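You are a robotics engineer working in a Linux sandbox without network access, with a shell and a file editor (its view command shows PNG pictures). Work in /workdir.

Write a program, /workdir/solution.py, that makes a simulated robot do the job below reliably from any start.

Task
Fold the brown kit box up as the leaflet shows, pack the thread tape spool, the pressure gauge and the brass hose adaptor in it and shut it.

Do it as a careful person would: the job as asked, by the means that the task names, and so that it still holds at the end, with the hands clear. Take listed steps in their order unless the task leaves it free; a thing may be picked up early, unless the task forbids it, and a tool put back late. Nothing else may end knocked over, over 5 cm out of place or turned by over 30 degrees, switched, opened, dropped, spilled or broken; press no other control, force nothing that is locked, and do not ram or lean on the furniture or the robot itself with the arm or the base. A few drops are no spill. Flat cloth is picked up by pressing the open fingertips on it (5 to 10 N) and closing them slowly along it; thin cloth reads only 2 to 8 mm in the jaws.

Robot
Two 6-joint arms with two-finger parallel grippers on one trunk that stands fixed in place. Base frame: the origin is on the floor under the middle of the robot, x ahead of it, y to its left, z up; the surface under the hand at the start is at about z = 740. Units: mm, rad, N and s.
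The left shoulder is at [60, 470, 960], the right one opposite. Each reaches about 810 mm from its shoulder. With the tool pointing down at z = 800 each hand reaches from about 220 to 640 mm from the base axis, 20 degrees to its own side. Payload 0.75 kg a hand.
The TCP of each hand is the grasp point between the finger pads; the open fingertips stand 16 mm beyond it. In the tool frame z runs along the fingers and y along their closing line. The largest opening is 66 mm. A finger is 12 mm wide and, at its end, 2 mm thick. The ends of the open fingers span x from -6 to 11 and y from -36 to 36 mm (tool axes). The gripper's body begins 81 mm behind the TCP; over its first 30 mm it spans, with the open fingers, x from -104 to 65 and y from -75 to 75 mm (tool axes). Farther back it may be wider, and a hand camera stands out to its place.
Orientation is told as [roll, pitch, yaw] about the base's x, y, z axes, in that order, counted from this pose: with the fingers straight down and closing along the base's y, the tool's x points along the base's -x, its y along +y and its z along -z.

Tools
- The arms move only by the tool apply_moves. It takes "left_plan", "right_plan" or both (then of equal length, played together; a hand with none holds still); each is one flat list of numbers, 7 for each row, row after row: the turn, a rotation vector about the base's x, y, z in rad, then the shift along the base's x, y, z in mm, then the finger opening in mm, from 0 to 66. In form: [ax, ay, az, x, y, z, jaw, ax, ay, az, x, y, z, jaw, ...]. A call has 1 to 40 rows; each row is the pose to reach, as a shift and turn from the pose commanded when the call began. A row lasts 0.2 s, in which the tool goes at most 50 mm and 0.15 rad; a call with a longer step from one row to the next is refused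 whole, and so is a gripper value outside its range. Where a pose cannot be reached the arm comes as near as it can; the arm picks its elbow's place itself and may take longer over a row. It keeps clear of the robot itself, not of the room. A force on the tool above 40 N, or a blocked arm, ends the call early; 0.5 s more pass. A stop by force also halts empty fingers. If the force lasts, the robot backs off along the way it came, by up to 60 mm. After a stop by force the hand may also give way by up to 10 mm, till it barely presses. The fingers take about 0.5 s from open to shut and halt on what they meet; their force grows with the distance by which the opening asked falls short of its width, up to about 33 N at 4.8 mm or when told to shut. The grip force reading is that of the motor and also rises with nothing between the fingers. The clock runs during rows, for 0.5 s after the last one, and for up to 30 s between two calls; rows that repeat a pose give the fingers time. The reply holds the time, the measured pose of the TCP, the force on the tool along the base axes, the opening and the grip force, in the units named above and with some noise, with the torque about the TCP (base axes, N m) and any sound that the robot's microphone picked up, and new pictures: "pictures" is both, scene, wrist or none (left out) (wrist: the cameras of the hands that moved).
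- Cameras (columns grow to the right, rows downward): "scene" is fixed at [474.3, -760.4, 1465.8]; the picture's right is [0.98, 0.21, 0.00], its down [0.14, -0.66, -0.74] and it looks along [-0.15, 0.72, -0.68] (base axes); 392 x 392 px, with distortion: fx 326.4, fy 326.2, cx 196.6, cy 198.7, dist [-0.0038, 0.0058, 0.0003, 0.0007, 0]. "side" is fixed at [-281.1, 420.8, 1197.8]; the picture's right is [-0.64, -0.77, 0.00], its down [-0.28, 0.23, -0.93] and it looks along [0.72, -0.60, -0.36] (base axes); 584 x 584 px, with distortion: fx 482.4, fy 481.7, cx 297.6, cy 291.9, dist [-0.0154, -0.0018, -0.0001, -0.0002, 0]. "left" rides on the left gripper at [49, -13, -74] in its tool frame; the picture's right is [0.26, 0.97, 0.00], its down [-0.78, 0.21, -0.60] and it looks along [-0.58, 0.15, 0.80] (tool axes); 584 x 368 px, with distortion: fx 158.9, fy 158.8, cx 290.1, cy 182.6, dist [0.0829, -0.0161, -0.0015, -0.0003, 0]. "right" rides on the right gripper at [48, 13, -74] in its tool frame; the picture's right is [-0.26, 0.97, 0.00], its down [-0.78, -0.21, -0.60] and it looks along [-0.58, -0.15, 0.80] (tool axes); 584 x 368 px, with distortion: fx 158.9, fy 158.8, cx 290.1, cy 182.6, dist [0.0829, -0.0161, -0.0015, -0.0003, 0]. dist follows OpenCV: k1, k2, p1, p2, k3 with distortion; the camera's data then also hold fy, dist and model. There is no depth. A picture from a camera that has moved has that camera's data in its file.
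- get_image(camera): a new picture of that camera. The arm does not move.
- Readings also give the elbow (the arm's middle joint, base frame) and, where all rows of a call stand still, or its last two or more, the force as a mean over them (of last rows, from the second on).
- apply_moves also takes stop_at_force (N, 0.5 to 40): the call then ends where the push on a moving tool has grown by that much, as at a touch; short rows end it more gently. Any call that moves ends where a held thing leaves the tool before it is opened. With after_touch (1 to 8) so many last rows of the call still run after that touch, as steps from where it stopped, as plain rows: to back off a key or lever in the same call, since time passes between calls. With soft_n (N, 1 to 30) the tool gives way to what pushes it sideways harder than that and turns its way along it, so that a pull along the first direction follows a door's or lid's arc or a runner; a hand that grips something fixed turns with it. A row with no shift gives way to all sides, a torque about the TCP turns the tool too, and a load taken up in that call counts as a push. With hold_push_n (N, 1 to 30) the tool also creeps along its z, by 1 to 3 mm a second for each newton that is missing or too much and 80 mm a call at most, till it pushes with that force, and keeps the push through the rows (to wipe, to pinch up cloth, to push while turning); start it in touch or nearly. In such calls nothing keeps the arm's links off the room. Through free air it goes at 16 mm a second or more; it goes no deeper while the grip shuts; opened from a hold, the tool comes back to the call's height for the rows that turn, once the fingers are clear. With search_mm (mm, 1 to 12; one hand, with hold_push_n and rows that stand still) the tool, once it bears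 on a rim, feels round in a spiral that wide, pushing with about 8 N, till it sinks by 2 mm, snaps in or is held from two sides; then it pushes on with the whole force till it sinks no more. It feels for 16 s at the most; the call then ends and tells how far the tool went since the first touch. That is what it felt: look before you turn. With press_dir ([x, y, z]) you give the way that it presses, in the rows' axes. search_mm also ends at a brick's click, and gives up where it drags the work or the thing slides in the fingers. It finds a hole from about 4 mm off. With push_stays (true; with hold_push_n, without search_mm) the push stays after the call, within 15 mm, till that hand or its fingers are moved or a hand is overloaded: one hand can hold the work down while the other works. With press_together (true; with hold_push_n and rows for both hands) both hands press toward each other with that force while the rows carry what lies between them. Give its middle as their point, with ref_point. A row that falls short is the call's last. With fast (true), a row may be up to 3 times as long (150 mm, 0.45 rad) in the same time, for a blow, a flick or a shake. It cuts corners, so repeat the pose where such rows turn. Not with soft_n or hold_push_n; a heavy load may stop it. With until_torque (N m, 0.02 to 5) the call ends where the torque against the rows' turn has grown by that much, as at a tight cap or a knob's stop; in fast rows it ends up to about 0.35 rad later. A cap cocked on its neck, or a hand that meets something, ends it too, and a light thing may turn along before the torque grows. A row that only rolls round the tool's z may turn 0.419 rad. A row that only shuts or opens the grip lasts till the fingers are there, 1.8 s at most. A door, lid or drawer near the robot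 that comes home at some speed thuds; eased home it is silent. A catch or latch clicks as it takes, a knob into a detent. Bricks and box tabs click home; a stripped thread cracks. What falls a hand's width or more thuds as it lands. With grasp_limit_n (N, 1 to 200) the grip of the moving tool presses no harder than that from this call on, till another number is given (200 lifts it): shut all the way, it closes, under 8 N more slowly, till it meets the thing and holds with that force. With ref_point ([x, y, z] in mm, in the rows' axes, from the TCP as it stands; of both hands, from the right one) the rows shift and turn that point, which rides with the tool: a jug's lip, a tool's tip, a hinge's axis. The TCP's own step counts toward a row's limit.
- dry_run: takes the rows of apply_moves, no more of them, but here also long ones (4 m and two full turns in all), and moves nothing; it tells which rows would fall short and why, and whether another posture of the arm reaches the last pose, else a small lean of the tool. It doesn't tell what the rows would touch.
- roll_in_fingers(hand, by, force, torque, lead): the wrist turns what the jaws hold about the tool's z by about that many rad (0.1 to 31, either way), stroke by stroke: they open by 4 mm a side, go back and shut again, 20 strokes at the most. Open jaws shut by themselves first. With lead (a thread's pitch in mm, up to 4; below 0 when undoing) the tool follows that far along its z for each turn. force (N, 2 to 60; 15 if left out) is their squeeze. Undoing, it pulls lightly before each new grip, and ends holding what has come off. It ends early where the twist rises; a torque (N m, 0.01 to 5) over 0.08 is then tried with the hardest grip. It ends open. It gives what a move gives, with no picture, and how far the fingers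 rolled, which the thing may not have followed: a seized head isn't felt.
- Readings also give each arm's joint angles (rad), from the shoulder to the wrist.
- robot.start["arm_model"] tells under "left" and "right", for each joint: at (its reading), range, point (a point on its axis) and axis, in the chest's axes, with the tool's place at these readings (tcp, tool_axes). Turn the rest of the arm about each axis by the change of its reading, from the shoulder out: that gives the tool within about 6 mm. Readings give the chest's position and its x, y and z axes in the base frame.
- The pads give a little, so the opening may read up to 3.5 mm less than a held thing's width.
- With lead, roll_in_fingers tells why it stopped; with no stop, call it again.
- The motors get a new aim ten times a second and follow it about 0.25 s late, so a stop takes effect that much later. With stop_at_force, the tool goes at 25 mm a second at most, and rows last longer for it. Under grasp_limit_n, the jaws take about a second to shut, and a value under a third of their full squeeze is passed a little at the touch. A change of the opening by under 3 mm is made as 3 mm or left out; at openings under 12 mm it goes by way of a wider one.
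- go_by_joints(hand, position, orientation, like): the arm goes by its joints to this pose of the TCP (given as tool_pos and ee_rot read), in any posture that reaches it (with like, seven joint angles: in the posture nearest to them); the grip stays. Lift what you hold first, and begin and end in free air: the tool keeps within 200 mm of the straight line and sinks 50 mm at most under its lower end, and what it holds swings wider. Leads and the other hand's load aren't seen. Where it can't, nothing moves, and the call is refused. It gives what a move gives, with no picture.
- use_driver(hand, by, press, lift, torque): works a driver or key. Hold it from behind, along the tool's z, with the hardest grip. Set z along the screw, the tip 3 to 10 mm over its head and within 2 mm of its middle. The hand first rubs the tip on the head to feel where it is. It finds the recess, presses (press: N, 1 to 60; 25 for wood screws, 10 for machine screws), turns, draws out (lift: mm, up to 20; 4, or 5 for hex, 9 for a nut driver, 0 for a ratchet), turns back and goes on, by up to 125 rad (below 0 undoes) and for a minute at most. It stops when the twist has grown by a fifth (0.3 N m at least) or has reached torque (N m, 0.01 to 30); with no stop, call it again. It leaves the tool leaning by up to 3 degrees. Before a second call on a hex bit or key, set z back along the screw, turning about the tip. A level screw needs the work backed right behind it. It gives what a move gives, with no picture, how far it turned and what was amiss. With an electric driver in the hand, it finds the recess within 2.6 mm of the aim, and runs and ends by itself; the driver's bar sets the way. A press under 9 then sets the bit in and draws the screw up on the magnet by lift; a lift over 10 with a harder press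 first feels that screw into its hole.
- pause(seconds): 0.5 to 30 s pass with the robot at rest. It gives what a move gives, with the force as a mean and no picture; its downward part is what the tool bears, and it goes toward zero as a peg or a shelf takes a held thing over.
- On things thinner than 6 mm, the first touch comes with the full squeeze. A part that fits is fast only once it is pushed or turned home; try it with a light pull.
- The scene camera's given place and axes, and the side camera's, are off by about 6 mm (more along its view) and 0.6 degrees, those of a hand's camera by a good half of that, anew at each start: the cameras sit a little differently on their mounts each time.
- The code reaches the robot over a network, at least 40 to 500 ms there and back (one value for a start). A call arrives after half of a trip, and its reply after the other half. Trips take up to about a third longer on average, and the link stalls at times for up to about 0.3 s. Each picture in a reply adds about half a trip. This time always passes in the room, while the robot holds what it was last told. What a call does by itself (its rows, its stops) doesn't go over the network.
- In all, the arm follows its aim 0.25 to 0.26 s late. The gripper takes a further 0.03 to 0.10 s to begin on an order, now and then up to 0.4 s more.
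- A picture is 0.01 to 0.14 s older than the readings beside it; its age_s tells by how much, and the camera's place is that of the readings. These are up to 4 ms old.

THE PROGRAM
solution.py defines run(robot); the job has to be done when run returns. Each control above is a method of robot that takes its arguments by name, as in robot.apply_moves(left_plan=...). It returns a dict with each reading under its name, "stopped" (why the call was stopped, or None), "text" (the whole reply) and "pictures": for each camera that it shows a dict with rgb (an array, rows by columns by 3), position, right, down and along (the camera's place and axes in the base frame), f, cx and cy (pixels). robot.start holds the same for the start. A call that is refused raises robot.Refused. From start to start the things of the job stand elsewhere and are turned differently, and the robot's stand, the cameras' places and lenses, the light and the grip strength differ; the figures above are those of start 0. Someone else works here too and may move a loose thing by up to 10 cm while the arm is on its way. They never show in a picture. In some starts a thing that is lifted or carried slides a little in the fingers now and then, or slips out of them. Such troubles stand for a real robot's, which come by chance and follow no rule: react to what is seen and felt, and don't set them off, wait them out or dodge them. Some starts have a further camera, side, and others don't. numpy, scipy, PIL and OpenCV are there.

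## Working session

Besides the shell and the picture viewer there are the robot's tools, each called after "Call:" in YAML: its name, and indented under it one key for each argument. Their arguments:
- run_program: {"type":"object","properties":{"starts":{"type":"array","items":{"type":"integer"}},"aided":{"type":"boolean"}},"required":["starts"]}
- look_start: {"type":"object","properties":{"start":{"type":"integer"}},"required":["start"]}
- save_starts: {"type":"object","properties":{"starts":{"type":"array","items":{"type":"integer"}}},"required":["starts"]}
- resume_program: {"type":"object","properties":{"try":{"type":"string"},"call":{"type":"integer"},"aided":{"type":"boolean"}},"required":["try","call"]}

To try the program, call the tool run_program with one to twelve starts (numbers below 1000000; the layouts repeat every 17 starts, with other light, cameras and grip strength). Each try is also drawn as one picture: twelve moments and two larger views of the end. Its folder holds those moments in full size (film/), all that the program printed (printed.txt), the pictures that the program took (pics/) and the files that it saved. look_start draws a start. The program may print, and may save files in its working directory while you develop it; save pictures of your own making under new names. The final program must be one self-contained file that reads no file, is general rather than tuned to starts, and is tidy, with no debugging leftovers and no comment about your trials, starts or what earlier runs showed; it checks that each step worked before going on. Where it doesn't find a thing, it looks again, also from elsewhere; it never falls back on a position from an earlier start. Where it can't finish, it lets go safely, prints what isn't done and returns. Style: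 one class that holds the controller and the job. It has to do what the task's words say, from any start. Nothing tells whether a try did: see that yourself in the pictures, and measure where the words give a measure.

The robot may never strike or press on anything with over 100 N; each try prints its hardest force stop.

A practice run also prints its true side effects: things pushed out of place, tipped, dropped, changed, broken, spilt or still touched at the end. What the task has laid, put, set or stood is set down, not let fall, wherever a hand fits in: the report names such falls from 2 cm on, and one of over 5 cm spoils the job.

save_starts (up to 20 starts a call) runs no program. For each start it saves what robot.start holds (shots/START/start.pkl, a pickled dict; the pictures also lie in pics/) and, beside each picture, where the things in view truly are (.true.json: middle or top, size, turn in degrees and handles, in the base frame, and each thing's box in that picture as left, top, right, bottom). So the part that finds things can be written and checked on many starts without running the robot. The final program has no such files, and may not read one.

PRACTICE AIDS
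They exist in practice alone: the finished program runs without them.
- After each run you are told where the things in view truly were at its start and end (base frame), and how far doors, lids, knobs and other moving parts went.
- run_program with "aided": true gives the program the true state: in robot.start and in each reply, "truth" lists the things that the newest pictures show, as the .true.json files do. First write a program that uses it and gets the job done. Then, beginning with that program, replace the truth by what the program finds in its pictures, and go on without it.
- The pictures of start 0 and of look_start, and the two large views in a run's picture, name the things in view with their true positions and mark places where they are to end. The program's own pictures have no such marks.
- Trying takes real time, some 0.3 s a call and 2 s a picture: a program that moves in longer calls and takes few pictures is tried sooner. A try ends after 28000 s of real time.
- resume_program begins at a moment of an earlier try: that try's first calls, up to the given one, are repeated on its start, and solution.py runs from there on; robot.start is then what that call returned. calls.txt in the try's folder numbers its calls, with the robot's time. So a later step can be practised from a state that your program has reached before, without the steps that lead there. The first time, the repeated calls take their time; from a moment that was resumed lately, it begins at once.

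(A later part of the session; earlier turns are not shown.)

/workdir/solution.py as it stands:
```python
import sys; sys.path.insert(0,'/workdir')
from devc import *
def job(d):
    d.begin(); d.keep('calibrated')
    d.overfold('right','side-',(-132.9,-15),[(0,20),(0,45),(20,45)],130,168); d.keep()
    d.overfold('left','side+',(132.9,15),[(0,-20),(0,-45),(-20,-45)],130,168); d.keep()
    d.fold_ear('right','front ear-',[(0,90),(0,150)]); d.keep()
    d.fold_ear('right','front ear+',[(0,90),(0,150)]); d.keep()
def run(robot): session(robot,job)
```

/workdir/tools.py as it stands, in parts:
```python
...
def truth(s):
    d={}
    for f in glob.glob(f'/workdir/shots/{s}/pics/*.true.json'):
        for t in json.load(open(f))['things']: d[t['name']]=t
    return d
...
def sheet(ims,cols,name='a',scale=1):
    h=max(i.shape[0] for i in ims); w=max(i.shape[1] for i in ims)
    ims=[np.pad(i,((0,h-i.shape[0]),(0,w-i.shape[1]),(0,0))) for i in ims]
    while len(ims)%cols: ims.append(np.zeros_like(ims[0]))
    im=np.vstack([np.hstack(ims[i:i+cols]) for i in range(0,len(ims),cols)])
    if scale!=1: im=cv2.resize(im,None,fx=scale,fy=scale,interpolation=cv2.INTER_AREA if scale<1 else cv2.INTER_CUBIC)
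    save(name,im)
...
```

```bash
cd /workdir; cat part_job.py; cat tools.py
```

```text
    # ---- small steps ----------------------------------------------------------------------

    def spot(self, name, point, folds=None):
        """A point of the flat blank as it lies in the room, with its panel's outward way and face normal."""
        axes, origin = self.frames(folds)[name][:2]
        return origin + axes @ np.r_[point, 0], axes @ np.r_[PANELS[name][2], 0], axes[:, 2]

    def at(self, x, y, z):
        axes, origin = self.box()
        return origin + axes @ [x, y, z]

    @staticmethod
    def finger_skin(axes, jaw=0.0, sides=(1, -1)):
        """Points on the edges of the fingers' last 30 mm, from the middle of the fingertips."""
        ring = np.concatenate([np.linspace(a, b, 4)[:-1] for a, b in zip(FINGER_END, np.roll(FINGER_END, -1, 0))])
        one = np.r_[ring, np.linspace(FINGER_END, FINGER_UP, 16).reshape(-1, 3)] + Y * jaw / 2
        return np.concatenate([one * [1, side, 1] for side in sides]) @ np.swapaxes(axes, -1, -2)

    def look(self, *cameras, reaches=(14, 8, 4, 2.5, 2)):
        return self.fit([self.shot(c) for c in cameras], reaches)

    def choose(self, hand, axes, tips, jaw, dislike, arms=(), scenery=None):
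        """The best of several ways to hold the tool along a track: its index and its cost."""
        tips = np.broadcast_to(tips, (len(axes),) + np.shape(tips)[-2:])
        some = np.flatnonzero(np.isfinite(dislike))
        cost = np.full(len(axes), np.inf)
        held = axes[some] if axes.ndim == 4 else axes[some, None]
        cost[some] = dislike[some] + self.strain(hand, held, tips[some], jaw, arms,
                                                 self.scenery() if scenery is None else scenery)
        return int(cost.argmin()), cost.min()

    def swept(self, hand, axes, tips, jaw):
        tips = np.asarray(tips)
        centres, radii, _ = self.balls(hand, np.broadcast_to(axes, tips.shape + (3,)), tips, jaw)
        return np.c_[centres.reshape(-1, 3), np.tile(radii, len(tips))]

    def approach(self, hand, axes, tip, jaw, **how):
        """Travel to a pose, with the other hand out of the way if it is idle."""
        self.let_go(hand)
        other = OTHER[hand]
        if other != self.holder and self.gap(*self.balls(hand, axes, tip, jaw)[:2], self.body(other)) < 25:
            self.park(other)
        self.travel(hand, axes, tip, jaw, **how)

    def park(self, hand):
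        self.let_go(hand)
        self.travel(hand, *self.parking(hand))

    def let_go(self, hand):
        if hand == self.holder:
            self.holder = None
            tip = self.pose(hand)[1]
            self.move(hand, [(None, tip + 3 * Z, None, np.zeros(3))], free=False, rest=0)
            self.move(hand, [(None, tip + 65 * Z)])
            self.loosen(2, .01)

    def hold(self, hand, places, worker, force=16.0):
        """Press the card onto the table at one of several places, clear of the other hand's balls."""
        if self.holder == hand:
            here = (self.pose(hand)[1] - self.box()[1]) @ self.box()[0]
            body = self.body(hand)
            if (np.linalg.norm(np.array(places) - here[:2], axis=1).min() < 15
                    and self.gap(body[:, :3], body[:, 3], worker) > 22):
                return
        axes = self.box()[0] @ STANCE_AXES
        dislike = np.where(STANCES[:, 2] % 60 == 0, (STANCES[:, 1] / 50) ** 2, np.inf)
        options = [self.choose(hand, axes, [self.at(*p, 2), self.at(*p, 60)], 0, dislike + .3 * i, worker)
                   for i, p in enumerate(places)]
        (index, cost), place = min(zip(options, places), key=lambda o: o[0][1])
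        if not np.isfinite(cost):
            raise Trouble('there is no room to hold the box')
        axes = axes[index]
        skin = self.finger_skin(axes)
        low = skin[skin[:, 2].argmin()]
        self.let_go(OTHER[hand])
        self.approach(hand, axes, self.at(*place, 65) - low, 0, pictures='wrist')
        self.fit([self.shot(hand, self.reading)])
        touch = self.at(*place, HALF) - low
        self.move(hand, [(None, touch + 10 * Z)])
        self.move(hand, [(None, touch), (None, touch, None, -force * Z)], 5, free=False)
        self.holder = hand
        self.loosen(3, .015)

    # ---- folding --------------------------------------------------------------------------

    @staticmethod
    def bent(name, angle):
        """The crease angles that turn a panel by an angle; the inner wall hangs on a double crease."""
        return {'top': angle / 2, 'inner': angle / 2} if name == 'inner' else {name: angle}

    def overfold(self, hand, name, edge, holds, lift_to, press_to):
        """Raise a flat panel by its edge, then press it over so that it springs back to about upright."""
        def arc(angles, inset=0.0):
            return [(p - way * inset, way, face) for p, way, face in
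                    (self.spot(name, edge, self.bent(name, a)) for a in angles)]

        (start, way, _), = arc([0])
        axes = self.box()[0] @ STANCE_AXES
        skin = self.finger_skin(axes)
        height = skin[..., 2] - skin[..., 2].min(1, keepdims=True)
        front = [np.where(height < h, -skin @ way, -99).max(1) for h in (1.6, 8)]
        overhang = (front[1] - front[0]) / 6.4
        dislike = np.where(overhang < .4, 12 * overhang ** 2 + (STANCES[:, 1] / 40) ** 2, np.inf)
        track = [start + way * 14, start + way * 14 + 50 * Z] + [p for p, _, _ in arc((60, 110, 165))]
        index, cost = self.choose(hand, axes, track, 0, dislike)
        if not np.isfinite(cost):
            raise Trouble(f'the {name} is out of reach')
        self.note('stance', name, STANCES[index], cost)
        axes, skin = axes[index], skin[index]
        self.hold(OTHER[hand], holds, self.swept(hand, axes, track, 0))
        self.approach(hand, axes, self.spot(name, edge)[0] + way * 14 + 35 * Z, 0, pictures='wrist')
        self.fit([self.shot(hand, self.reading)])
        (start, way, _), = arc([0])
        outside = start + way * (front[0][index] + 6) - Z * (HALF + skin[:, 2].min())
        self.move(hand, [(None, outside + 7 * Z)])
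        self.probe(hand, 'above')
        self.move(hand, [(None, outside, None, -4 * Z)], 4, free=False)
        self.probe(hand, 'table')
        self.move(hand, [(None, outside - way * 6, None, -3 * Z), (None, None, None, -2 * Z - 5 * way)], 4, free=False)
        self.probe(hand, 'edge')
        end = skin[skin[:, 2] < skin[:, 2].min() + 3]
        for angles in ((10, 20), (30, 40, 50), (60, 70, 80, 90), np.arange(100, lift_to + 1, 10)):
            stops = []
            for point, way, _ in arc(angles):
                stops.append((None, point + way * (-end @ way).max(), None, -5 * way))
            self.move(hand, stops, 4, free=False)
            self.probe(hand, angles[-1])
        self.move(hand, [(None, point + way * 14, None, np.zeros(3))], 6, free=False)
        self.probe(hand, 'released')
        (out, way, _), (inside, _, _) = arc([35], -14)[0], arc([45], 12)[0]
        stops = [(None, p) for p, _, _ in arc(np.arange(lift_to, 35, -25), -20)] + [(None, out)]
        self.move(hand, stops, 20, rest=0)
        stops = [(None, inside)]
        for point, _, face in arc(np.linspace(60, press_to, 8), 12):
            stops.append((None, point - face * (HALF + (end @ face).max())))
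        self.move(hand, stops + [(None, None, None, -2 * Z)], 7, free=False)
        self.probe(hand, 'pressed')
        stops = [(None, p - face * 5, None, np.zeros(3)) for p, _, face in arc((140, 110, 80, 60), 10)]
        self.move(hand, stops + [(None, arc([60], -20)[0][0] + 10 * Z)], 12)
        self.probe(hand, 'done')

    def fold_ear(self, hand, name, holds):
        """Sweep an ear in with one finger and squeeze it against its side with the other."""
        end, toward = (1 if name[-1] == '+' else -1), (1 if name.startswith('back') else -1)

        def track(jaw=60):
            """Where the pad of the sweeping finger goes, and the jaw."""
            for angle, radius in ((-38, 38), (0, 36), (30, 36), (60, 36), (90, 36), (110, 38), (130, 38)):
                a = np.radians(angle)
                yield 81.5 - radius * np.sin(a), 63.3 + radius * np.cos(a), jaw

        def stops():
            out = [(self.at(end * (x + jaw / 2), toward * y, 32), jaw) for x, y, jaw in track()]
            return out + [(self.at(end * (83 - jaw / 2), toward * 29, 32), jaw) for jaw in (42, 28, 14)]

        axes = self.box()[0] @ STANCE_AXES
        across = abs(axes[:, :, 1] @ self.box()[0][:, 0])
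        dislike = np.where(across > .96, (STANCES[:, 1] / 25) ** 2 + 40 * (1 - across), np.inf)
        tips = [stops()[0][0] + 45 * Z] + [stops()[i][0] for i in (0, 4, 6, 9)]
        index, cost = self.choose(hand, axes, tips, 60, dislike)
        if not np.isfinite(cost):
            raise Trouble(f'the {name} is out of reach')
        self.note('stance', name, STANCES[index], cost)
        self.hold(OTHER[hand], holds, self.swept(hand, axes[index], tips, 60), 10)
        self.approach(hand, axes[index], stops()[0][0] + 45 * Z, 60, pictures='wrist')
        self.fit([self.shot(hand, self.reading)])
        self.move(hand, [(None, stops()[0][0])])
        self.move(hand, [(None, *s) for s in stops()[1:7]], 8, free=False)
        self.probe(hand, 'swept')
        self.move(hand, [(None, *s) for s in stops()[7:]], 3, free=False, rest=2)
        self.probe(hand, 'squeezed')
        self.move(hand, [(None, stops()[7][0], 42), (None, stops()[7][0] + 50 * Z, 42)], 8)
        self.probe(hand, 'done')
import pickle, json, numpy as np, cv2, glob
def load(s): return pickle.load(open(f'/workdir/shots/{s}/start.pkl','rb'))
def truth(s):
    d={}
    for f in glob.glob(f'/workdir/shots/{s}/pics/*.true.json'):
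        for t in json.load(open(f))['things']: d[t['name']]=t
    return d
def save(n,rgb): cv2.imwrite(f'/workdir/v/{n}.png', np.ascontiguousarray(rgb[...,::-1]))
def project(p, P):
    P=np.asarray(P,float); R=np.array([p['right'],p['down'],p['along']])
    q=(P-np.asarray(p['position']))@R.T
    z=np.maximum(q[...,2],1e-3); x=q[...,0]/z; y=q[...,1]/z
    k1,k2,p1,p2,k3=p['dist']; r2=x*x+y*y
    bad=(q[...,2]<1)|(r2>5)
    g=1+k1*r2+k2*r2*r2
    u=(x*g+2*p1*x*y+p2*(r2+2*x*x))*p['f']+p['cx']; v=(y*g+p1*(r2+2*y*y)+2*p2*x*y)*p['fy']+p['cy']
    u=np.where(bad,-1e3,u); v=np.where(bad,-1e3,v)
    return np.stack([u,v],-1)
def top(p,z=742,x0=0,x1=900,y0=-600,y1=700,res=2.5):
    xs=np.arange(x1,x0,-res); ys=np.arange(y1,y0,-res)
    X,Y=np.meshgrid(xs,ys,indexing='ij')
    uv=project(p,np.stack([X,Y,np.full_like(X,z)],-1)).astype(np.float32)
    return cv2.remap(p['rgb'],uv[...,0],uv[...,1],cv2.INTER_LINEAR)
def log(run): return pickle.load(open(glob.glob(f'/workdir/runs/{run}*/log.pkl')[0],'rb'))
def sheet(ims,cols,name='a',scale=1):
    h=max(i.shape[0] for i in ims); w=max(i.shape[1] for i in ims)
    ims=[np.pad(i,((0,h-i.shape[0]),(0,w-i.shape[1]),(0,0))) for i in ims]
    while len(ims)%cols: ims.append(np.zeros_like(ims[0]))
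    im=np.vstack([np.hstack(ims[i:i+cols]) for i in range(0,len(ims),cols)])
    if scale!=1: im=cv2.resize(im,None,fx=scale,fy=scale,interpolation=cv2.INTER_AREA if scale<1 else cv2.INTER_CUBIC)
    save(name,im)
def boxtop(p,c,yaw,z=743,res=0.5,xr=(-150,150),yr=(-195,300)):
    xs=np.arange(xr[0],xr[1],res); ys=np.arange(yr[0],yr[1],res)
    X,Y=np.meshgrid(xs[::-1],ys[::-1],indexing='ij'); a=np.radians(yaw)
    P=np.stack([c[0]+X*np.cos(a)-Y*np.sin(a),c[1]+X*np.sin(a)+Y*np.cos(a),np.full_like(X,z)],-1)
    uv=project(p,P).astype(np.float32)
    return cv2.remap(p['rgb'],uv[...,0],uv[...,1],cv2.INTER_CUBIC)
```

```bash
cd /workdir; cat runs/015_start2/out.txt; ls runs/015_start2 runs/015_start2/pics | head -80; ls v; cat runs/012*/out.txt | head -60; ls runs
```

```text
== state 12 calibrated t 35.9
[12] stance side- [30. 10. 90.] 1.12
[18] above tip [-139.6  -17.     8. ] miss [0.8 0.1 1.3] F [-7.4 -6.3  3.1] jaw 0.0 box [425.0, 62.0, 741.0] 22.0 n 59 {}
[20] table tip [-140.2  -17.9   -2.2] miss [ 0.1 -0.3 -2.1] F [-3.6 -1.8  5.3] jaw 0.0 box [425.0, 62.0, 741.0] 22.0 n 57 {}
[22] edge tip [-133.7  -23.2   -1.8] miss [ 1.  -3.6 -1.9] F [-12.2  -6.3   3.2] jaw 0.0 box [426.0, 62.0, 741.0] 23.0 n 48 {}
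[24] 20 tip [-123.7  -23.1   15.9] miss [ 8.6 -8.5 -2.7] F [-1.  -0.9 -4.1] jaw 0.0 box [426.0, 62.0, 741.0] 23.0 n 62 {}
[26] 50 tip [-112.2  -21.5   36.6] miss [ 3.8 -7.3 -3.9] F [-8.3 -6.   1.3] jaw 0.0 box [426.0, 62.0, 741.0] 23.0 n 81 {}
[28] 90 tip [-86.5 -17.   43.5] miss [-4.9 -2.6 -9.5] F [-9.3 -7.6  0.7] jaw 0.0 box [426.0, 62.0, 741.0] 23.0 n 85 {}
[30] 130 tip [-57.5  -8.6  31.2] miss [-10.1   5.7 -10. ] F [-9.  -6.4  0.9] jaw 0.0 box [426.0, 62.0, 741.0] 23.0 n 83 {}
[32] released tip [-39.6 -11.3  49.3] miss [ 0.5  0.1 -0.7] F [-12.7  -8.8   0.9] jaw 0.0 box [426.0, 62.0, 741.0] 23.0 n 104 {}
[35] pressed tip [-44.3 -16.3   9.4] miss [-1.3 -0.9 -1. ] F [-11.4  -8.5   2.2] jaw 0.0 box [426.0, 62.0, 741.0] 23.0 n 80 {}
[37] done tip [-116.4  -15.6   69.8] miss [ 0.4 -1.2 -1.6] F [ 7.3  6.2 -2.6] jaw 0.0 box [426.0, 62.0, 741.0] 23.0 n 94 {}
== state 37  t 75.8
[37] stance side+ [240.  20.   0.] 0.47
[45] above tip [146.   12.7  10.9] miss [ 2.  -2.5  4.2] F [ 2.1 -1.1  1.6] jaw 0.0 box [425.0, 63.0, 741.0] 23.0 n 77 {}
[47] table tip [143.9  15.5  -1.5] miss [-0.2  0.4 -1.3] F [-0.9  1.2  5.8] jaw 0.0 box [425.0, 63.0, 741.0] 23.0 n 75 {}
[49] edge tip [138.5  16.1  -1.4] miss [ 0.1  1.1 -1. ] F [10.9 -6.4 -1.4] jaw 0.0 box [425.0, 63.0, 741.0] 23.0 n 76 {}
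[51] 20 tip [113.6   7.1   9. ] miss [-21.9  -6.7 -10.1] F [ 6.  -9.3 -4.4] jaw 0.0 box [424.0, 63.0, 741.0] 23.0 n 71 {}
[53] 50 tip [103.   13.9  30.4] miss [-13.4  -1.2 -11.3] F [ 7.3 -9.7 -3.7] jaw 0.0 box [424.0, 63.0, 741.0] 23.0 n 83 {}
[55] 90 tip [79.2 20.6 41.7] miss [ -2.2   5.5 -10.3] F [  7.3 -10.   -3.3] jaw 0.0 box [424.0, 63.0, 741.0] 23.0 n 78 {}
[57] 130 tip [56.1 23.6 35.7] miss [10.1  8.6 -6.9] F [ 3.3 -5.8 -2.7] jaw 0.0 box [424.0, 63.0, 741.0] 23.0 n 64 {}
[59] released tip [39.2 16.3 47.7] miss [-0.8  0.9 -2.2] F [ 5.  -7.8 -2.6] jaw 0.0 box [424.0, 63.0, 741.0] 23.0 n 68 {}
[62] pressed tip [43.  16.9  6.2] miss [-1.   3.  -4.3] F [ 1.5 -1.1  3.1] jaw 0.0 box [424.0, 63.0, 741.0] 23.0 n 67 {}
[64] done tip [115.   14.   69.8] miss [-0.7 -0.6 -2.3] F [ 0.7 -1.3 -3.8] jaw 0.0 box [424.0, 63.0, 741.0] 23.0 n 120 {}
== state 64  t 119.8
[64] stance front ear- [ 0.  0. 90.] 0.17
[73] swept tip [-82.5 -40.9  34.2] miss [-0.  -0.4  1.8] F [-9.1 -7.9  1.3] jaw 60.0 box [425.0, 62.0, 741.0] 23.0 n 165 {}
[75] squeezed tip [-76.  -28.9  31.8] miss [ 0.4 -0.1 -0.3] F [14.3  9.2 -3. ] jaw 14.0 box [425.0, 62.0, 741.0] 23.0 n 99 {}
[77] done tip [-61.  -28.5  82. ] miss [ 1.2 -0.9 -0.2] F [-2.5 -0.7 -3.7] jaw 42.0 box [425.0, 62.0, 741.0] 23.0 n 152 {}
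== state 77  t 145.7
Traceback (most recent call last):
  File "/workdir/devc.py", line 53, in session
    try: f(d)
         ~^^^
  File "solution.py", line 8, in job
    d.fold_ear('right','front ear+',[(0,90),(0,150)]); d.keep()
    ~~~~~~~~~~^^^^^^^^^^^^^^^^^^^^^^^^^^^^^^^^^^^^^^^
  File "/workdir/core.py", line 772, in fold_ear
    raise Trouble(f'the {name} is out of reach')
core.Trouble: the front ear+ is out of reach
runs/015_start2:
calls.txt
film
film.png
fits.pkl
out.txt
pics
printed.txt
solution.py
state12.pkl
state37.pkl
state64.pkl
state77.pkl

runs/015_start2/pics:
000_left.json
000_left.png
000_right.json
000_right.png
000_scene.json
000_scene.png
000_side.json
000_side.png
001_left.json
001_left.png
001_right.json
001_right.png
002_left.json
002_left.png
002_right.json
002_right.png
006_left.json
006_left.png
007_left.json
007_left.png
009_left.json
009_left.png
012_right.json
012_right.png
014_right.json
014_right.png
015_right.json
015_right.png
018_left.json
018_left.png
022_right.json
022_right.png
025_right.json
025_right.png
027_right.json
027_right.png
029_right.json
029_right.png
032_right.json
032_right.png
035_right.json
035_right.png
037_right.json
037_right.png
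040_right.json
040_right.png
042_right.json
042_right.png
046_right.json
046_right.png
048_right.json
048_right.png
052_right.json
052_right.png
056_left.json
056_left.png
059_left.json
059_left.png
061_left.json
061_left.png
063_left.json
063_left.png
066_left.json
066_left.png
069_left.json
a.png
b.png
[14] right want [-102 -134   12] tip [-100.4 -132.2   11.8] F [ 3.3  5.3 -4.5] jaw 0.0
[15] right want [-102.  -104.9   24. ] tip [ -95.6 -117.2   16.4] F [ -0.7 -10.2  -3.1] jaw 0.0
[15] lift [443.0, 8.0, 741.0] -3.0 0 {'left front ear': 18.0}
[16] right want [-102.   -94.2   36.8] tip [ -92.  -105.2   35.5] F [ -2.7 -14.5   5.4] jaw 0.0
[16] lift [446.0, 11.0, 741.0] -2.0 0 {'left front ear': 39.3}
[17] right want [-102 -130   40] tip [-100.6 -128.8   39.3] F [ 4.4  5.3 -3.9] jaw 0.0
[17] back [446.0, 11.0, 742.0] -2.0 0 {'left front ear': 16.1}
[18] right want [-102 -112    4] tip [-100.6 -119.7    0.3] F [ -5.5 -15.5   4.5] jaw 0.0
[18] under [446.0, 11.0, 741.0] -2.0 0 {'left front ear': 11.4}
[19] right want [-102  -85   22] tip [ -85.9 -108.5   12.8] F [ -3.5 -23.4   6.6] jaw 0.0
[19] push [455.0, 23.0, 741.0] 1.0 0 {'left front ear': 23.8}
[20] right want [-102 -130   15] tip [-100.6 -128.9   14.2] F [ 3.5  5.2 -3.9] jaw 0.0
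[20] rel [454.0, 20.0, 742.0] 0.0 0 {'left front ear': 17.6}
[21] right want [-102  -70   30] tip [-76.5 -96.1  22.1] F [ -4.1 -26.9  11.7] jaw 0.0
[21] push [465.0, 41.0, 741.0] 6.0 0 {'left front ear': 26.6}
[22] right want [-102 -130   15] tip [-100.6 -129.8   14.7] F [ 4.   5.  -5.2] jaw 0.0
[22] rel [464.0, 39.0, 741.0] 5.0 0 {'left front ear': 16.7}
[23] right want [-102  -58   35] tip [-101.   -57.2   33.3] F [-3.8 -5.7  0.8] jaw 0.0
[23] push [464.0, 38.0, 741.0] 5.0 0 {'left front ear': 16.7}
[24] right want [-102 -130   15] tip [-101.8 -128.4   13.2] F [ 1.9  2.9 -0. ] jaw 0.0
[24] rel [464.0, 38.0, 741.0] 5.0 0 {'left front ear': 16.7}
[25] right want [-102  -45   35] tip [-99.8 -44.7  33.3] F [-3.  -6.   1.4] jaw 0.0
[25] push [464.0, 38.0, 741.0] 5.0 0 {'left front ear': 16.7}
[26] right want [-102 -130   15] tip [-100.8 -128.9   14.9] F [ 1.  2. -0.] jaw 0.0
[26] rel [464.0, 37.0, 741.0] 5.0 0 {'left front ear': 16.7}
[27] right want [-102  -30   30] tip [-100.   -29.3   28.3] F [-4.1 -6.4  1.9] jaw 0.0
[27] push [463.0, 37.0, 741.0] 5.0 0 {'left front ear': 16.6}
[28] right want [-102 -130   15] tip [-100.2 -129.5   15.8] F [ 3.4  4.2 -2.9] jaw 0.0
[28] rel [463.0, 37.0, 741.0] 5.0 0 {'left front ear': 16.6}
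[29] right want [-102  -15   20] tip [-100.2  -14.6   18. ] F [-3.7 -7.   1.7] jaw 0.0
[29] push [463.0, 37.0, 741.0] 5.0 0 {'left front ear': 16.6}
[30] right want [-102 -130   15] tip [-100.3 -129.2   14.1] F [ 4.   5.2 -4.3] jaw 0.0
[30] rel [463.0, 36.0, 741.0] 5.0 0 {'left front ear': 16.6}
[31] late [463.0, 36.0, 741.0] 5.0 0 {'left front ear': 16.6}
002_start9
003_start9
004_start12
004_start16
004_start9
005_start9
006_start9
007_start2
007_start9
008_start2
008_start8
008_start9
009_start9
010_start9
011_start9
012_start9
013_start9
014_start9
015_start2
```

View /workdir/start0/pics/000_side.png

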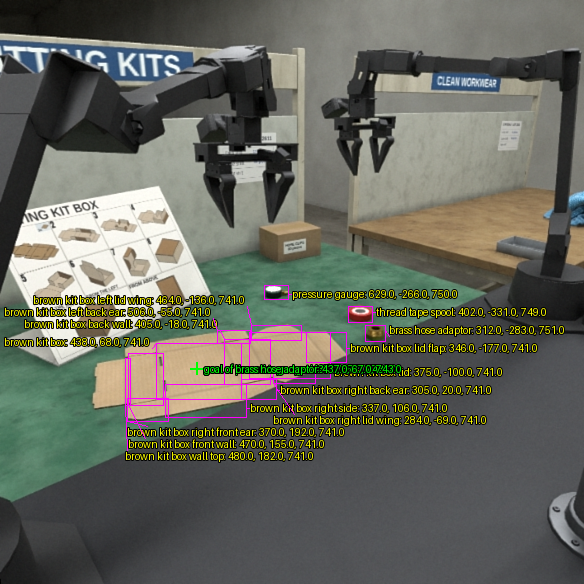

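```bash
cd /workdir; cat > t3.py <<'E'
from tools import *
import sys
run=sys.argv[1]; names=sys.argv[2].split(',')
ims=[cv2.imread(f'runs/{run}/pics/{n}.png')[...,::-1] for n in names]
if len(sys.argv)>3:
    x0,y0,x1,y1,s=eval(sys.argv[3]); ims=[cv2.resize(i[y0:y1,x0:x1],None,fx=s,fy=s,interpolation=cv2.INTER_CUBIC) for i in ims]
sheet(ims,int(sys.argv[4]) if len(sys.argv)>4 else 2)
E
python t3.py 015_start2 027_right,029_right,032_right,061_left,063_left,066_left "(200,100,380,240,3)" 3; ls runs/009_start9 runs/010_start9 runs/011_start9 runs/013_start9; cat runs/009_start9/solution.py; cat runs/013_start9/solution.py; cat runs/013_start9/out.txt
```

```text
runs/009_start9:
calls.txt
film
film.png
log.pkl
out.txt
pics
printed.txt
solution.py
state15.pkl

runs/010_start9:
calls.txt
film
film.png
log.pkl
out.txt
pics
printed.txt
solution.py

runs/011_start9:
calls.txt
film
film.png
log.pkl
out.txt
pics
printed.txt
solution.py
state13.pkl

runs/013_start9:
calls.txt
film
film.png
log.pkl
out.txt
pics
printed.txt
solution.py
import sys,os; sys.path.insert(0,'/workdir')
from dev3 import *
def run(robot):
    sys.stdout=open('out.txt','w')
    d=Dev3(robot)
    try:
        d.calib()
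        RL=lean(-50,28); PT=(4.3,0,16)
        d.to('left',RL,[[0,10,70]],0,PT); d.see('left'); d.to('left',RL,[[0,10,30]],0,PT,hold=1); d.see('left')
        d.to('left',RL,[[0,10,8]],0,PT,hold=1); d.to('left',RL,[[0,10,-7]],0,PT,step=4,free=False,hold=2); d.see('left')
        RR=lean(90,25,90); J=40; s=1 if RR[2,1]<0 else -1; PT=(4.3,s*J/2,16)
        d.to('right',RR,[[-102,-135,90]],J,PT); d.see('right'); d.to('right',RR,[[-102,-131,25]],J,PT,hold=1); d.see('right')
        d.to('right',RR,[[-102,-131,8]],J,PT,hold=1); d.see('right')
        d.keep()
        d.to('right',RR,[[-102,-131,-3]],J,PT,step=3,free=False,hold=2); d.see('right')
        d.to('right',RR,[[-102,-115,-2]],J,PT,step=3,free=False,hold=2); d.see('right'); d.angles()
        for a in (10,20,35,50,70):
            r=52; d.to('right',RR,[[-102,-63.3-r*np.cos(np.radians(a)),r*np.sin(np.radians(a))]],J,PT,step=3,free=False,hold=1,pictures='both'); d.angles(a)
    finally: d.dump(); sys.stdout.flush()
import sys,os; sys.path.insert(0,'/workdir')
from dev3 import *
def run(robot):
    sys.stdout=open('out.txt','w')
    d=Dev3(robot,'/workdir/runs/011_start9/state13.pkl')
    try:
        RR=lean(90,25,90); J=0; s=1 if RR[2,1]<0 else -1; PT=(4.3,0,16)
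        go=lambda pts,**k:d.to('right',RR,[[-102,y,z] for y,z in pts],J,PT,**{**dict(step=4,free=False),**k})
        arc=lambda r,A:[(-63.3-r*np.cos(np.radians(a)),r*np.sin(np.radians(a))) for a in A]
        go([(-134,12)],hold=3)
        go([(-131,-3),(-114,-2),(-114,-2)]+arc(49,(10,20,30,40,50,60,70)),pictures='wrist'); d.angles('lift')
        go([(-130,50)],pictures='wrist'); d.angles('back'); d.see('right')
        go([(-130,8),(-110,8)],pictures='wrist'); d.angles('under')
        go(arc(44,(20,35,50,65)),pictures='wrist'); d.angles('push')
        go([(-130,30)],pictures='wrist'); d.angles('back'); d.see('right'); 
        for y,z in ((-66,35),(-54,35),(-42,32),(-30,25),(-22,14)):
            go([(-110,15),(-85,33),(y,max(z,30)),(y,z)],step=8,pictures='wrist'); d.angles('push')
            go([(y-15,30),(-100,30),(-130,15)],step=8,pictures='wrist'); d.angles('rel')
        robot.pause(seconds=20); d.look('right'); d.angles('late')
    finally: d.dump(); sys.stdout.flush()
[14] right want [-102 -134   12] tip [-100.2 -132.7   12. ] F [ 3.5  4.7 -3.9] jaw 0.0
[15] right want [-102.   -80.1   46. ] tip [-94.9 -75.4  55.8] F [-3.8 -8.4 13. ] jaw 0.0
[15] lift [445.0, 11.0, 742.0] -2.0 0 {'left front ear': 74.1}
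[16] right want [-102 -130   50] tip [-101.9 -128.6   49.4] F [ 3.4  5.4 -2.8] jaw 0.0
[16] back [445.0, 11.0, 742.0] -2.0 0 {'left front ear': 35.6}
   see right 150 [450.6   9.3 745.9] [ 0.9  0.  -4.5]
[18] right want [-102 -110    8] tip [ -99.2 -109.3    8.2] F [-3.4 -6.3  1.9] jaw 0.0
[18] under [445.0, 11.0, 741.0] -2.0 0 {'left front ear': 41.3}
[19] right want [-102.   -81.9   39.9] tip [-100.3  -82.2   36.8] F [-2.2 -3.5 -0.8] jaw 0.0
[19] push [446.0, 10.0, 742.0] -2.0 0 {'left front ear': 72.6}
[20] right want [-102 -130   30] tip [-101.1 -128.4   29. ] F [ 4.3  5.9 -4.1] jaw 0.0
[20] back [446.0, 10.0, 742.0] -2.0 0 {'left front ear': 37.4}
   see right 143 [450.5   8.9 744.8] [ 0.7 -0.  -4.5]
[22] right want [-102  -66   35] tip [-98.6 -66.   32.7] F [-3.9 -6.   2.6] jaw 0.0
[22] push [449.0, 15.0, 742.0] 0.0 0 {'left front ear': 87.0}
[23] right want [-102 -130   15] tip [-100.6 -128.    14.1] F [ 3.8  5.8 -3.4] jaw 0.0
[23] rel [449.0, 15.0, 742.0] 0.0 0 {'left front ear': 43.1}
[24] right want [-102  -54   35] tip [-99.9 -55.4  32. ] F [-3.6 -7.3  1.7] jaw 0.0
[24] push [449.0, 15.0, 742.0] 0.0 0 {'left front ear': 104.8}
[25] right want [-102 -130   15] tip [-101.3 -128.8   13.8] F [ 4.2  5.1 -4. ] jaw 0.0
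[25] rel [449.0, 15.0, 742.0] 0.0 0 {'left front ear': 52.6}
[26] right want [-102  -42   32] tip [-99.1 -43.6  29. ] F [-4.4 -7.8  1.6] jaw 0.0
[26] push [449.0, 15.0, 742.0] 0.0 0 {'left front ear': 124.7}
[27] right want [-102 -130   15] tip [-101.  -128.7   13.8] F [ 3.9  5.4 -4.4] jaw 0.0
[27] rel [449.0, 15.0, 742.0] 0.0 0 {'left front ear': 64.1}
[28] right want [-102  -30   25] tip [-99.  -29.3  24. ] F [-2.  -4.7  3.4] jaw 0.0
[28] push [449.0, 15.0, 742.0] 0.0 0 {'left front ear': 145.0}
[29] right want [-102 -130   15] tip [-101.1 -128.5   14.1] F [ 4.3  6.  -4.9] jaw 0.0
[29] rel [449.0, 15.0, 742.0] 0.0 0 {'left front ear': 74.8}
[30] right want [-102  -22   14] tip [-99.9 -19.6  13.5] F [-3.5 -3.7  4. ] jaw 0.0
[30] push [449.0, 15.0, 741.0] 0.0 0 {'left front ear': 163.4}
[31] right want [-102 -130   15] tip [-100.3 -128.5   14.3] F [ 4.5  5.1 -3.3] jaw 0.0
[31] rel [449.0, 14.0, 742.0] 0.0 0 {'left front ear': 85.6}
[32] late [449.0, 14.0, 742.0] 0.0 0 {'left front ear': 85.5}
```

View /workdir/v/a.png

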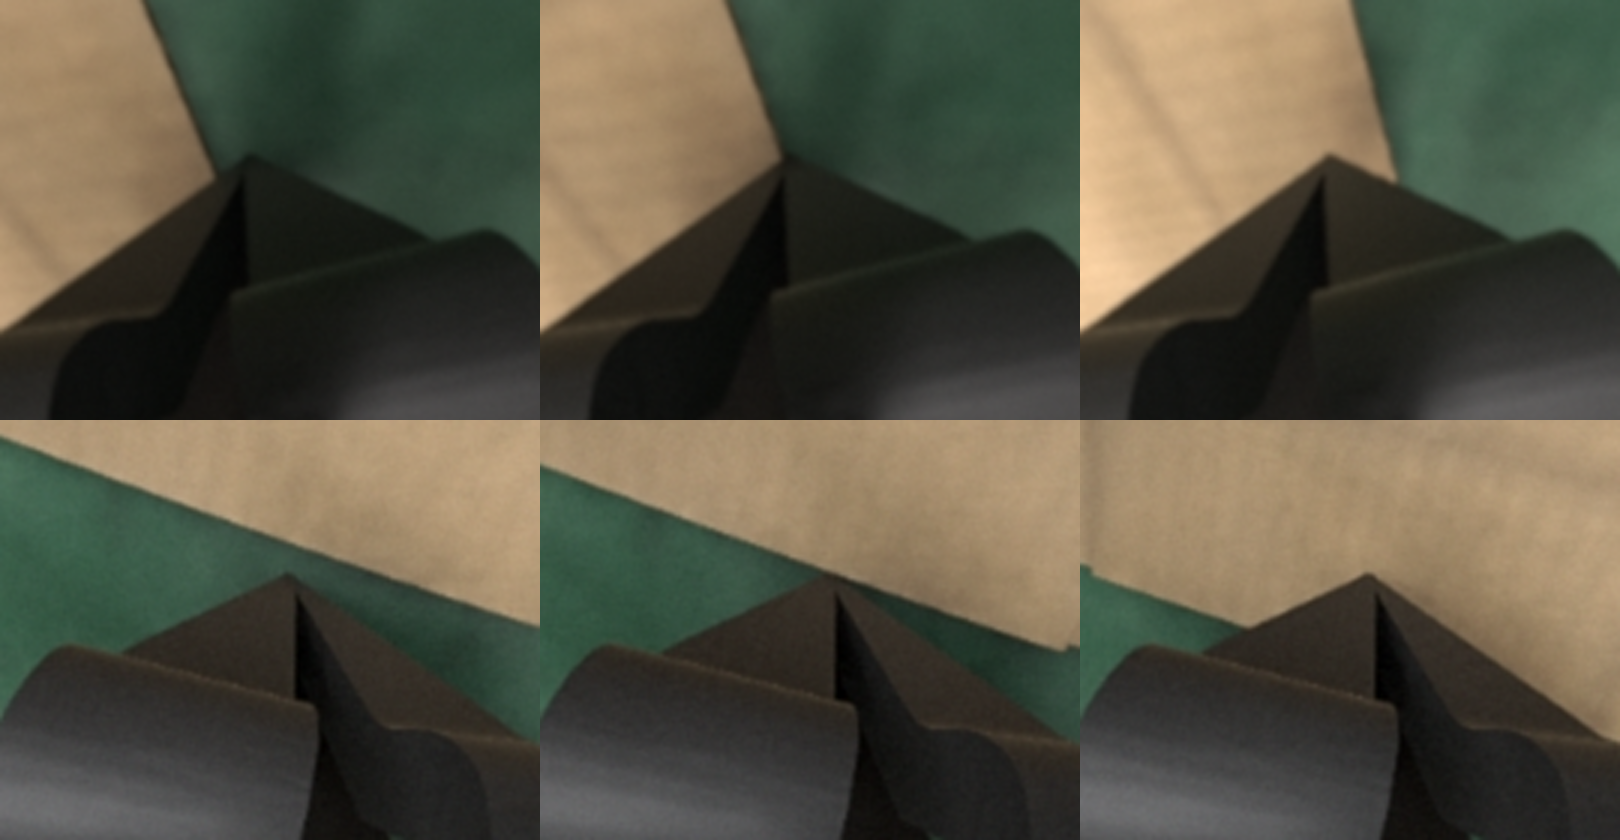

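```bash
cd /workdir; python - <<'E'
from tools import *
t=truth(9)
for k,v in t.items(): print({a:b for a,b in v.items() if a!='box'})
E
ls pics | head; ls shots/9/pics
```

```text
{'name': 'brown kit box', 'centre': [432.0, 16.0, 741.0], 'size': [163.0, 133.0, 3.0], 'yaw': -5.0, 'tilt': 0, 'foot_top_z': [740.0, 743.0]}
{'name': 'thread tape spool', 'centre': [454.0, -380.0, 749.0], 'size': [54.0, 54.0, 18.0], 'yaw': 156.0, 'tilt': 0, 'foot_top_z': [740.0, 757.0]}
{'name': 'brown kit box inside', 'top': [432.0, 17.0, 743.0], 'size': [136.0, 96.0], 'yaw': -5.0}
{'name': 'pressure gauge', 'centre': [481.0, -247.0, 750.0], 'size': [43.0, 59.0, 21.0], 'yaw': -133.0, 'tilt': 0, 'foot_top_z': [740.0, 761.0]}
{'name': 'brass hose adaptor', 'centre': [342.0, -387.0, 751.0], 'size': [36.0, 42.0, 22.0], 'yaw': -171.0, 'tilt': 0, 'foot_top_z': [740.0, 761.0]}
{'name': 'brown kit box left side', 'centre': [325.0, 26.0, 741.0], 'moves': 'turns', 'axis': [0.09, 1.0, 0.0], 'pivot': [351.0, 23.0, 741.0], 'now': -0.0, 'shut_open': [90.0, 0.0]}
{'name': 'brown kit box left front ear', 'centre': [317.0, -66.0, 741.0], 'handles': [[325.0, -90.0, 741.0]], 'moves': 'turns', 'axis': [-1.0, 0.09, 0.0], 'pivot': [319.0, -37.0, 741.0], 'now': -0.0, 'shut_open': [90.0, 0.0]}
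{'name': 'brown kit box left back ear', 'centre': [334.0, 117.0, 741.0], 'handles': [[346.0, 138.0, 741.0]], 'moves': 'turns', 'axis': [1.0, -0.09, 0.0], 'pivot': [331.0, 89.0, 741.0], 'now': 0.0, 'shut_open': [90.0, 0.0]}
{'name': 'brown kit box front wall', 'centre': [423.0, -76.0, 741.0], 'moves': 'turns', 'axis': [-1.0, 0.09, 0.0], 'pivot': [426.0, -51.0, 741.0], 'now': -0.0, 'shut_open': [90.0, 0.0]}
{'name': 'brown kit box inner wall', 'centre': [418.0, -133.0, 741.0], 'handles': [[417.0, -150.0, 741.0]], 'moves': 'turns', 'axis': [-1.0, 0.09, 0.0], 'pivot': [420.0, -108.0, 741.0], 'now': -0.0, 'shut_open': [90.0, 0.0]}
{'name': 'brown kit box back wall', 'centre': [441.0, 108.0, 741.0], 'moves': 'turns', 'axis': [1.0, -0.09, 0.0], 'pivot': [438.0, 82.0, 741.0], 'now': -0.0, 'shut_open': [90.0, 0.0]}
{'name': 'brown kit box wall top', 'centre': [421.0, -105.0, 741.0], 'moves': 'turns', 'axis': [-1.0, 0.09, 0.0], 'pivot': [421.0, -101.0, 741.0], 'now': -0.0, 'shut_open': [90.0, 0.0]}
{'name': 'brown kit box left lid wing', 'centre': [354.0, 206.0, 741.0], 'handles': [[339.0, 220.0, 741.0]], 'moves': 'turns', 'axis': [0.09, 1.0, 0.0], 'pivot': [372.0, 201.0, 741.0], 'now': 0.0, 'shut_open': [90.0, 0.0]}
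{'name': 'brown kit box lid', 'centre': [449.0, 194.0, 741.0], 'moves': 'turns', 'axis': [1.0, -0.09, 0.0], 'pivot': [443.0, 133.0, 741.0], 'now': -0.0, 'shut_open': [90.0, 0.0]}
{'name': 'brown kit box right side', 'centre': [539.0, 6.0, 741.0], 'moves': 'turns', 'axis': [-0.09, -1.0, 0.0], 'pivot': [513.0, 8.0, 741.0], 'now': -0.0, 'shut_open': [90.0, 0.0]}
{'name': 'brown kit box right front ear', 'centre': [530.0, -86.0, 741.0], 'handles': [[524.0, -109.0, 741.0]], 'moves': 'turns', 'axis': [-1.0, 0.09, 0.0], 'pivot': [533.0, -57.0, 741.0], 'now': -0.0, 'shut_open': [90.0, 0.0]}
000_left.json
000_left.png
000_left.true.json
000_right.json
000_right.png
000_right.true.json
000_scene.json
000_scene.png
000_scene.true.json
000_side.json
000_side.png
000_side.true.json
```

```bash
cd /workdir; cat runs/009_start9/out.txt | tail -22; cat runs/010_start9/solution.py | tail -14; cat runs/010_start9/out.txt | tail -22; cat runs/011_start9/solution.py | tail -14; cat runs/011_start9/out.txt | tail -22
```

```text
[10] right want [-102 -135   90] tip [-103.1 -138.8   86.5] F [-3.9 -3.8  1.8] jaw 40.0
   see right 228 [437.4   8.5 746.4] [ 1.1  0.5 -7.1]
[12] right want [-102 -131   25] tip [-102.6 -133.    24.8] F [0.1 1.3 3.8] jaw 40.0
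   see right 220 [438.9   6.9 746.4] [ 1.   0.2 -7.4]
[14] right want [-102 -131    8] tip [-103.8 -131.8    8.3] F [-0.8  0.9  2.7] jaw 40.0
   see right 222 [439.1   6.3 746.2] [ 0.8  0.2 -7.5]
== state 15
[16] right want [-102 -131   -3] tip [-102.  -131.6   -2.5] F [-4.1 -5.1  7.4] jaw 40.3
   see right 183 [439.4   5.9 745.8] [ 0.8  0.2 -7.5]
[18] right want [-102 -115   -2] tip [ -99.1 -119.4   -2.1] F [ -4.7 -12.2  10.9] jaw 40.5
   see right 166 [439.2   6.3 745.9] [ 0.9  0.2 -7.8]
[19]  [436.0, 10.0, 741.0] -5.0 0 {}
[20] right want [-102.  -114.5    9. ] tip [ -99.1 -119.4    3.2] F [ 0.2 -3.2 -5. ] jaw 40.5
[20] 10 [436.0, 10.0, 741.0] -6.0 0 {'left front ear': 4.7}
[21] right want [-102.  -112.2   17.8] tip [-100.1 -117.1   10.9] F [ 1.  -3.2 -5.3] jaw 40.5
[21] 20 [436.0, 10.0, 741.0] -6.0 0 {'left front ear': 12.0}
[22] right want [-102.  -105.9   29.8] tip [-101.3 -107.7   26.6] F [ 0.2 -0.3 -4.3] jaw 40.0
[22] 35 [437.0, 11.0, 741.0] -7.0 0 {'left front ear': 4.7}
[23] right want [-102.   -96.7   39.8] tip [-99.9 -96.9  35.9] F [ 0.  -1.4 -5.1] jaw 40.0
[23] 50 [437.0, 11.0, 741.0] -7.0 0 {'left front ear': 4.7}
[24] right want [-102.   -81.1   48.9] tip [-99.9 -81.7  46.7] F [-2.3 -5.9  2. ] jaw 40.0
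[24] 70 [437.0, 10.0, 741.0] -7.0 0 {'left front ear': 4.7}
    d=Dev3(robot,'/workdir/runs/009_start9/state15.pkl')
    try:
        RR=lean(90,25,90); J=40; s=1 if RR[2,1]<0 else -1; PT=(4.3,s*J/2,16)
        go=lambda pts,**k:d.to('right',RR,[[-102,y,z] for y,z in pts],J,PT,**{**dict(step=4,free=False),**k})
        go([(-131,-3),(-115,-2),(-115,-2),(-112,18)],pictures='scene'); d.angles('lift')
        go([(-130,18)],pictures='scene'); d.angles('back')
        go([(-130,-1),(-108,0)],pictures='both'); d.angles('under')
        go([(-100,12)],pictures='both'); d.angles('up')
        go([(-130,12)],pictures='both'); d.angles('rel')
        for y,z in ((-85,20),(-70,25),(-58,25),(-45,25),(-30,20)):
            go([(-100,z-8),(y,z)],step=8,pictures='both'); d.angles('push')
            go([(-105,z-8)],step=8,pictures='scene'); d.angles('rel')
        robot.pause(seconds=20); d.state('late')
    finally: d.dump(); sys.stdout.flush()
[20] rel [441.0, 15.0, 741.0] -10.0 0 {}
[21] right want [-102  -85   20] tip [-99.9 -86.   18. ] F [-2.7 -6.2  2.1] jaw 40.0
[21] push [441.0, 15.0, 741.0] -10.0 0 {}
[22] right want [-102 -105   12] tip [-101.3 -105.2    8.8] F [ 3.1  5.7 -4. ] jaw 40.0
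[22] rel [441.0, 15.0, 741.0] -10.0 0 {}
[23] right want [-102  -70   25] tip [-99.9 -71.7  23.1] F [-3.3 -6.   1.7] jaw 40.0
[23] push [441.0, 15.0, 741.0] -10.0 0 {}
[24] right want [-102 -105   17] tip [-100.8 -105.6   13. ] F [ 2.9  7.1 -5. ] jaw 40.0
[24] rel [441.0, 15.0, 741.0] -10.0 0 {}
[25] right want [-102  -58   25] tip [-100.3  -58.6   22.1] F [-3.2 -6.4  2.5] jaw 40.0
[25] push [441.0, 15.0, 741.0] -10.0 0 {}
[26] right want [-102 -105   17] tip [-101.3 -105.7   13.5] F [ 3.3  6.7 -4.5] jaw 40.0
[26] rel [440.0, 15.0, 741.0] -10.0 0 {}
[27] right want [-102  -45   25] tip [-100.6  -46.9   21.2] F [-2.8 -7.5  1.6] jaw 40.0
[27] push [440.0, 15.0, 741.0] -10.0 0 {}
[28] right want [-102 -105   17] tip [-101.  -106.3   12.6] F [ 3.3  5.4 -4. ] jaw 40.0
[28] rel [440.0, 14.0, 741.0] -10.0 0 {}
[29] right want [-102  -30   20] tip [-97.8 -37.5  13.5] F [ -6.5 -18.    6.8] jaw 38.5
[29] push [445.0, 19.0, 741.0] -10.0 0 {}
[30] right want [-102 -105   12] tip [-100.9 -105.9    7.9] F [ 3.   6.  -4.5] jaw 40.0
[30] rel [446.0, 19.0, 741.0] -10.0 0 {}
[31] late [444.0, 17.0, 741.0] -10.0 0 {}
        d.to('right',RR,[[-102,-135,90]],J,PT); d.see('right'); d.to('right',RR,[[-102,-131,25]],J,PT,hold=1); d.see('right')
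        d.to('right',RR,[[-102,-131,8]],J,PT,hold=1); d.see('right')
        d.keep()
        go=lambda pts,**k:d.to('right',RR,[[-102,y,z] for y,z in pts],J,PT,**{**dict(step=4,free=False),**k})
        arc=lambda r,A:[(-63.3-r*np.cos(np.radians(a)),r*np.sin(np.radians(a))) for a in A]
        go([(-131,-3),(-112,-2),(-112,-2)]+arc(47,(10,20,30)),pictures='wrist'); d.angles('lift')
        go(arc(47,(40,50)),pictures='wrist'); d.angles('lift')
        go([(-130,40)],pictures='wrist'); d.angles('back')
        go([(-130,1),(-105,3)],pictures='wrist'); d.angles('under')
        for y,z in ((-85,20),(-70,25),(-58,25),(-45,25),(-30,25),(-15,20)):
            go([(-100,z-10),(y,z)],step=8,pictures='wrist'); d.angles('push')
            go([(-110,z-10)],step=8,pictures='wrist'); d.angles('rel')
        robot.pause(seconds=20); d.look('right'); d.angles('late')
    finally: d.dump(); sys.stdout.flush()
[20] right want [-102  -70   25] tip [-99.4 -71.2  22.4] F [-3.7 -7.7  1.7] jaw 15.2
[20] push [451.0, 18.0, 742.0] 1.0 0 {'left front ear': 64.2}
[21] right want [-102 -110   15] tip [-101.3 -108.7   13.3] F [ 4.5  5.7 -3.6] jaw 15.0
[21] rel [451.0, 18.0, 742.0] 1.0 0 {'left front ear': 27.9}
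[22] right want [-102  -58   25] tip [-98.9 -60.3  21.8] F [-3.4 -7.9  1.7] jaw 15.4
[22] push [451.0, 18.0, 742.0] 1.0 0 {'left front ear': 86.8}
[23] right want [-102 -110   15] tip [-100.2 -108.1   12.9] F [ 3.1  6.9 -3.9] jaw 15.0
[23] rel [451.0, 17.0, 742.0] 1.0 0 {'left front ear': 28.2}
[24] right want [-102  -45   25] tip [-99.4 -54.5  20.1] F [ -6.9 -18.9  10.5] jaw 18.5
[24] push [452.0, 18.0, 741.0] 1.0 0 {'left front ear': 95.1}
  stopped: stopped in row 4 (right hand): the held thing left the tool; the commanded pose is now the measured one []
[25] right want [-102 -110   15] tip [-99.7 -69.6  16.9] F [-1.3 -2.3 -1.2] jaw 15.2
[25] rel [452.0, 18.0, 742.0] 1.0 0 {'left front ear': 63.2}
[26] right want [-102  -30   25] tip [-99.9 -33.   22.3] F [-3.7 -8.4  1.4] jaw 15.6
[26] push [458.0, 37.0, 742.0] -2.0 0 {'left front ear': 89.8}
[27] right want [-102 -110   15] tip [-102.1 -108.2   14.2] F [ 3.7  6.8 -4.2] jaw 15.2
[27] rel [453.0, 28.0, 742.0] -1.0 0 {'left front ear': 22.5}
[28] right want [-102  -15   20] tip [-101.   -18.4   16. ] F [-3.6 -9.   1.1] jaw 15.4
[28] push [458.0, 49.0, 742.0] -4.0 0 {'left front ear': 87.5}
[29] right want [-102 -110   10] tip [-103.2 -110.8    9.4] F [ 2.2  2.9 -5. ] jaw 15.2
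[29] rel [457.0, 50.0, 742.0] -5.0 0 {'left front ear': 36.0}
[30] late [457.0, 50.0, 741.0] -5.0 0 {'left front ear': 36.0}
```

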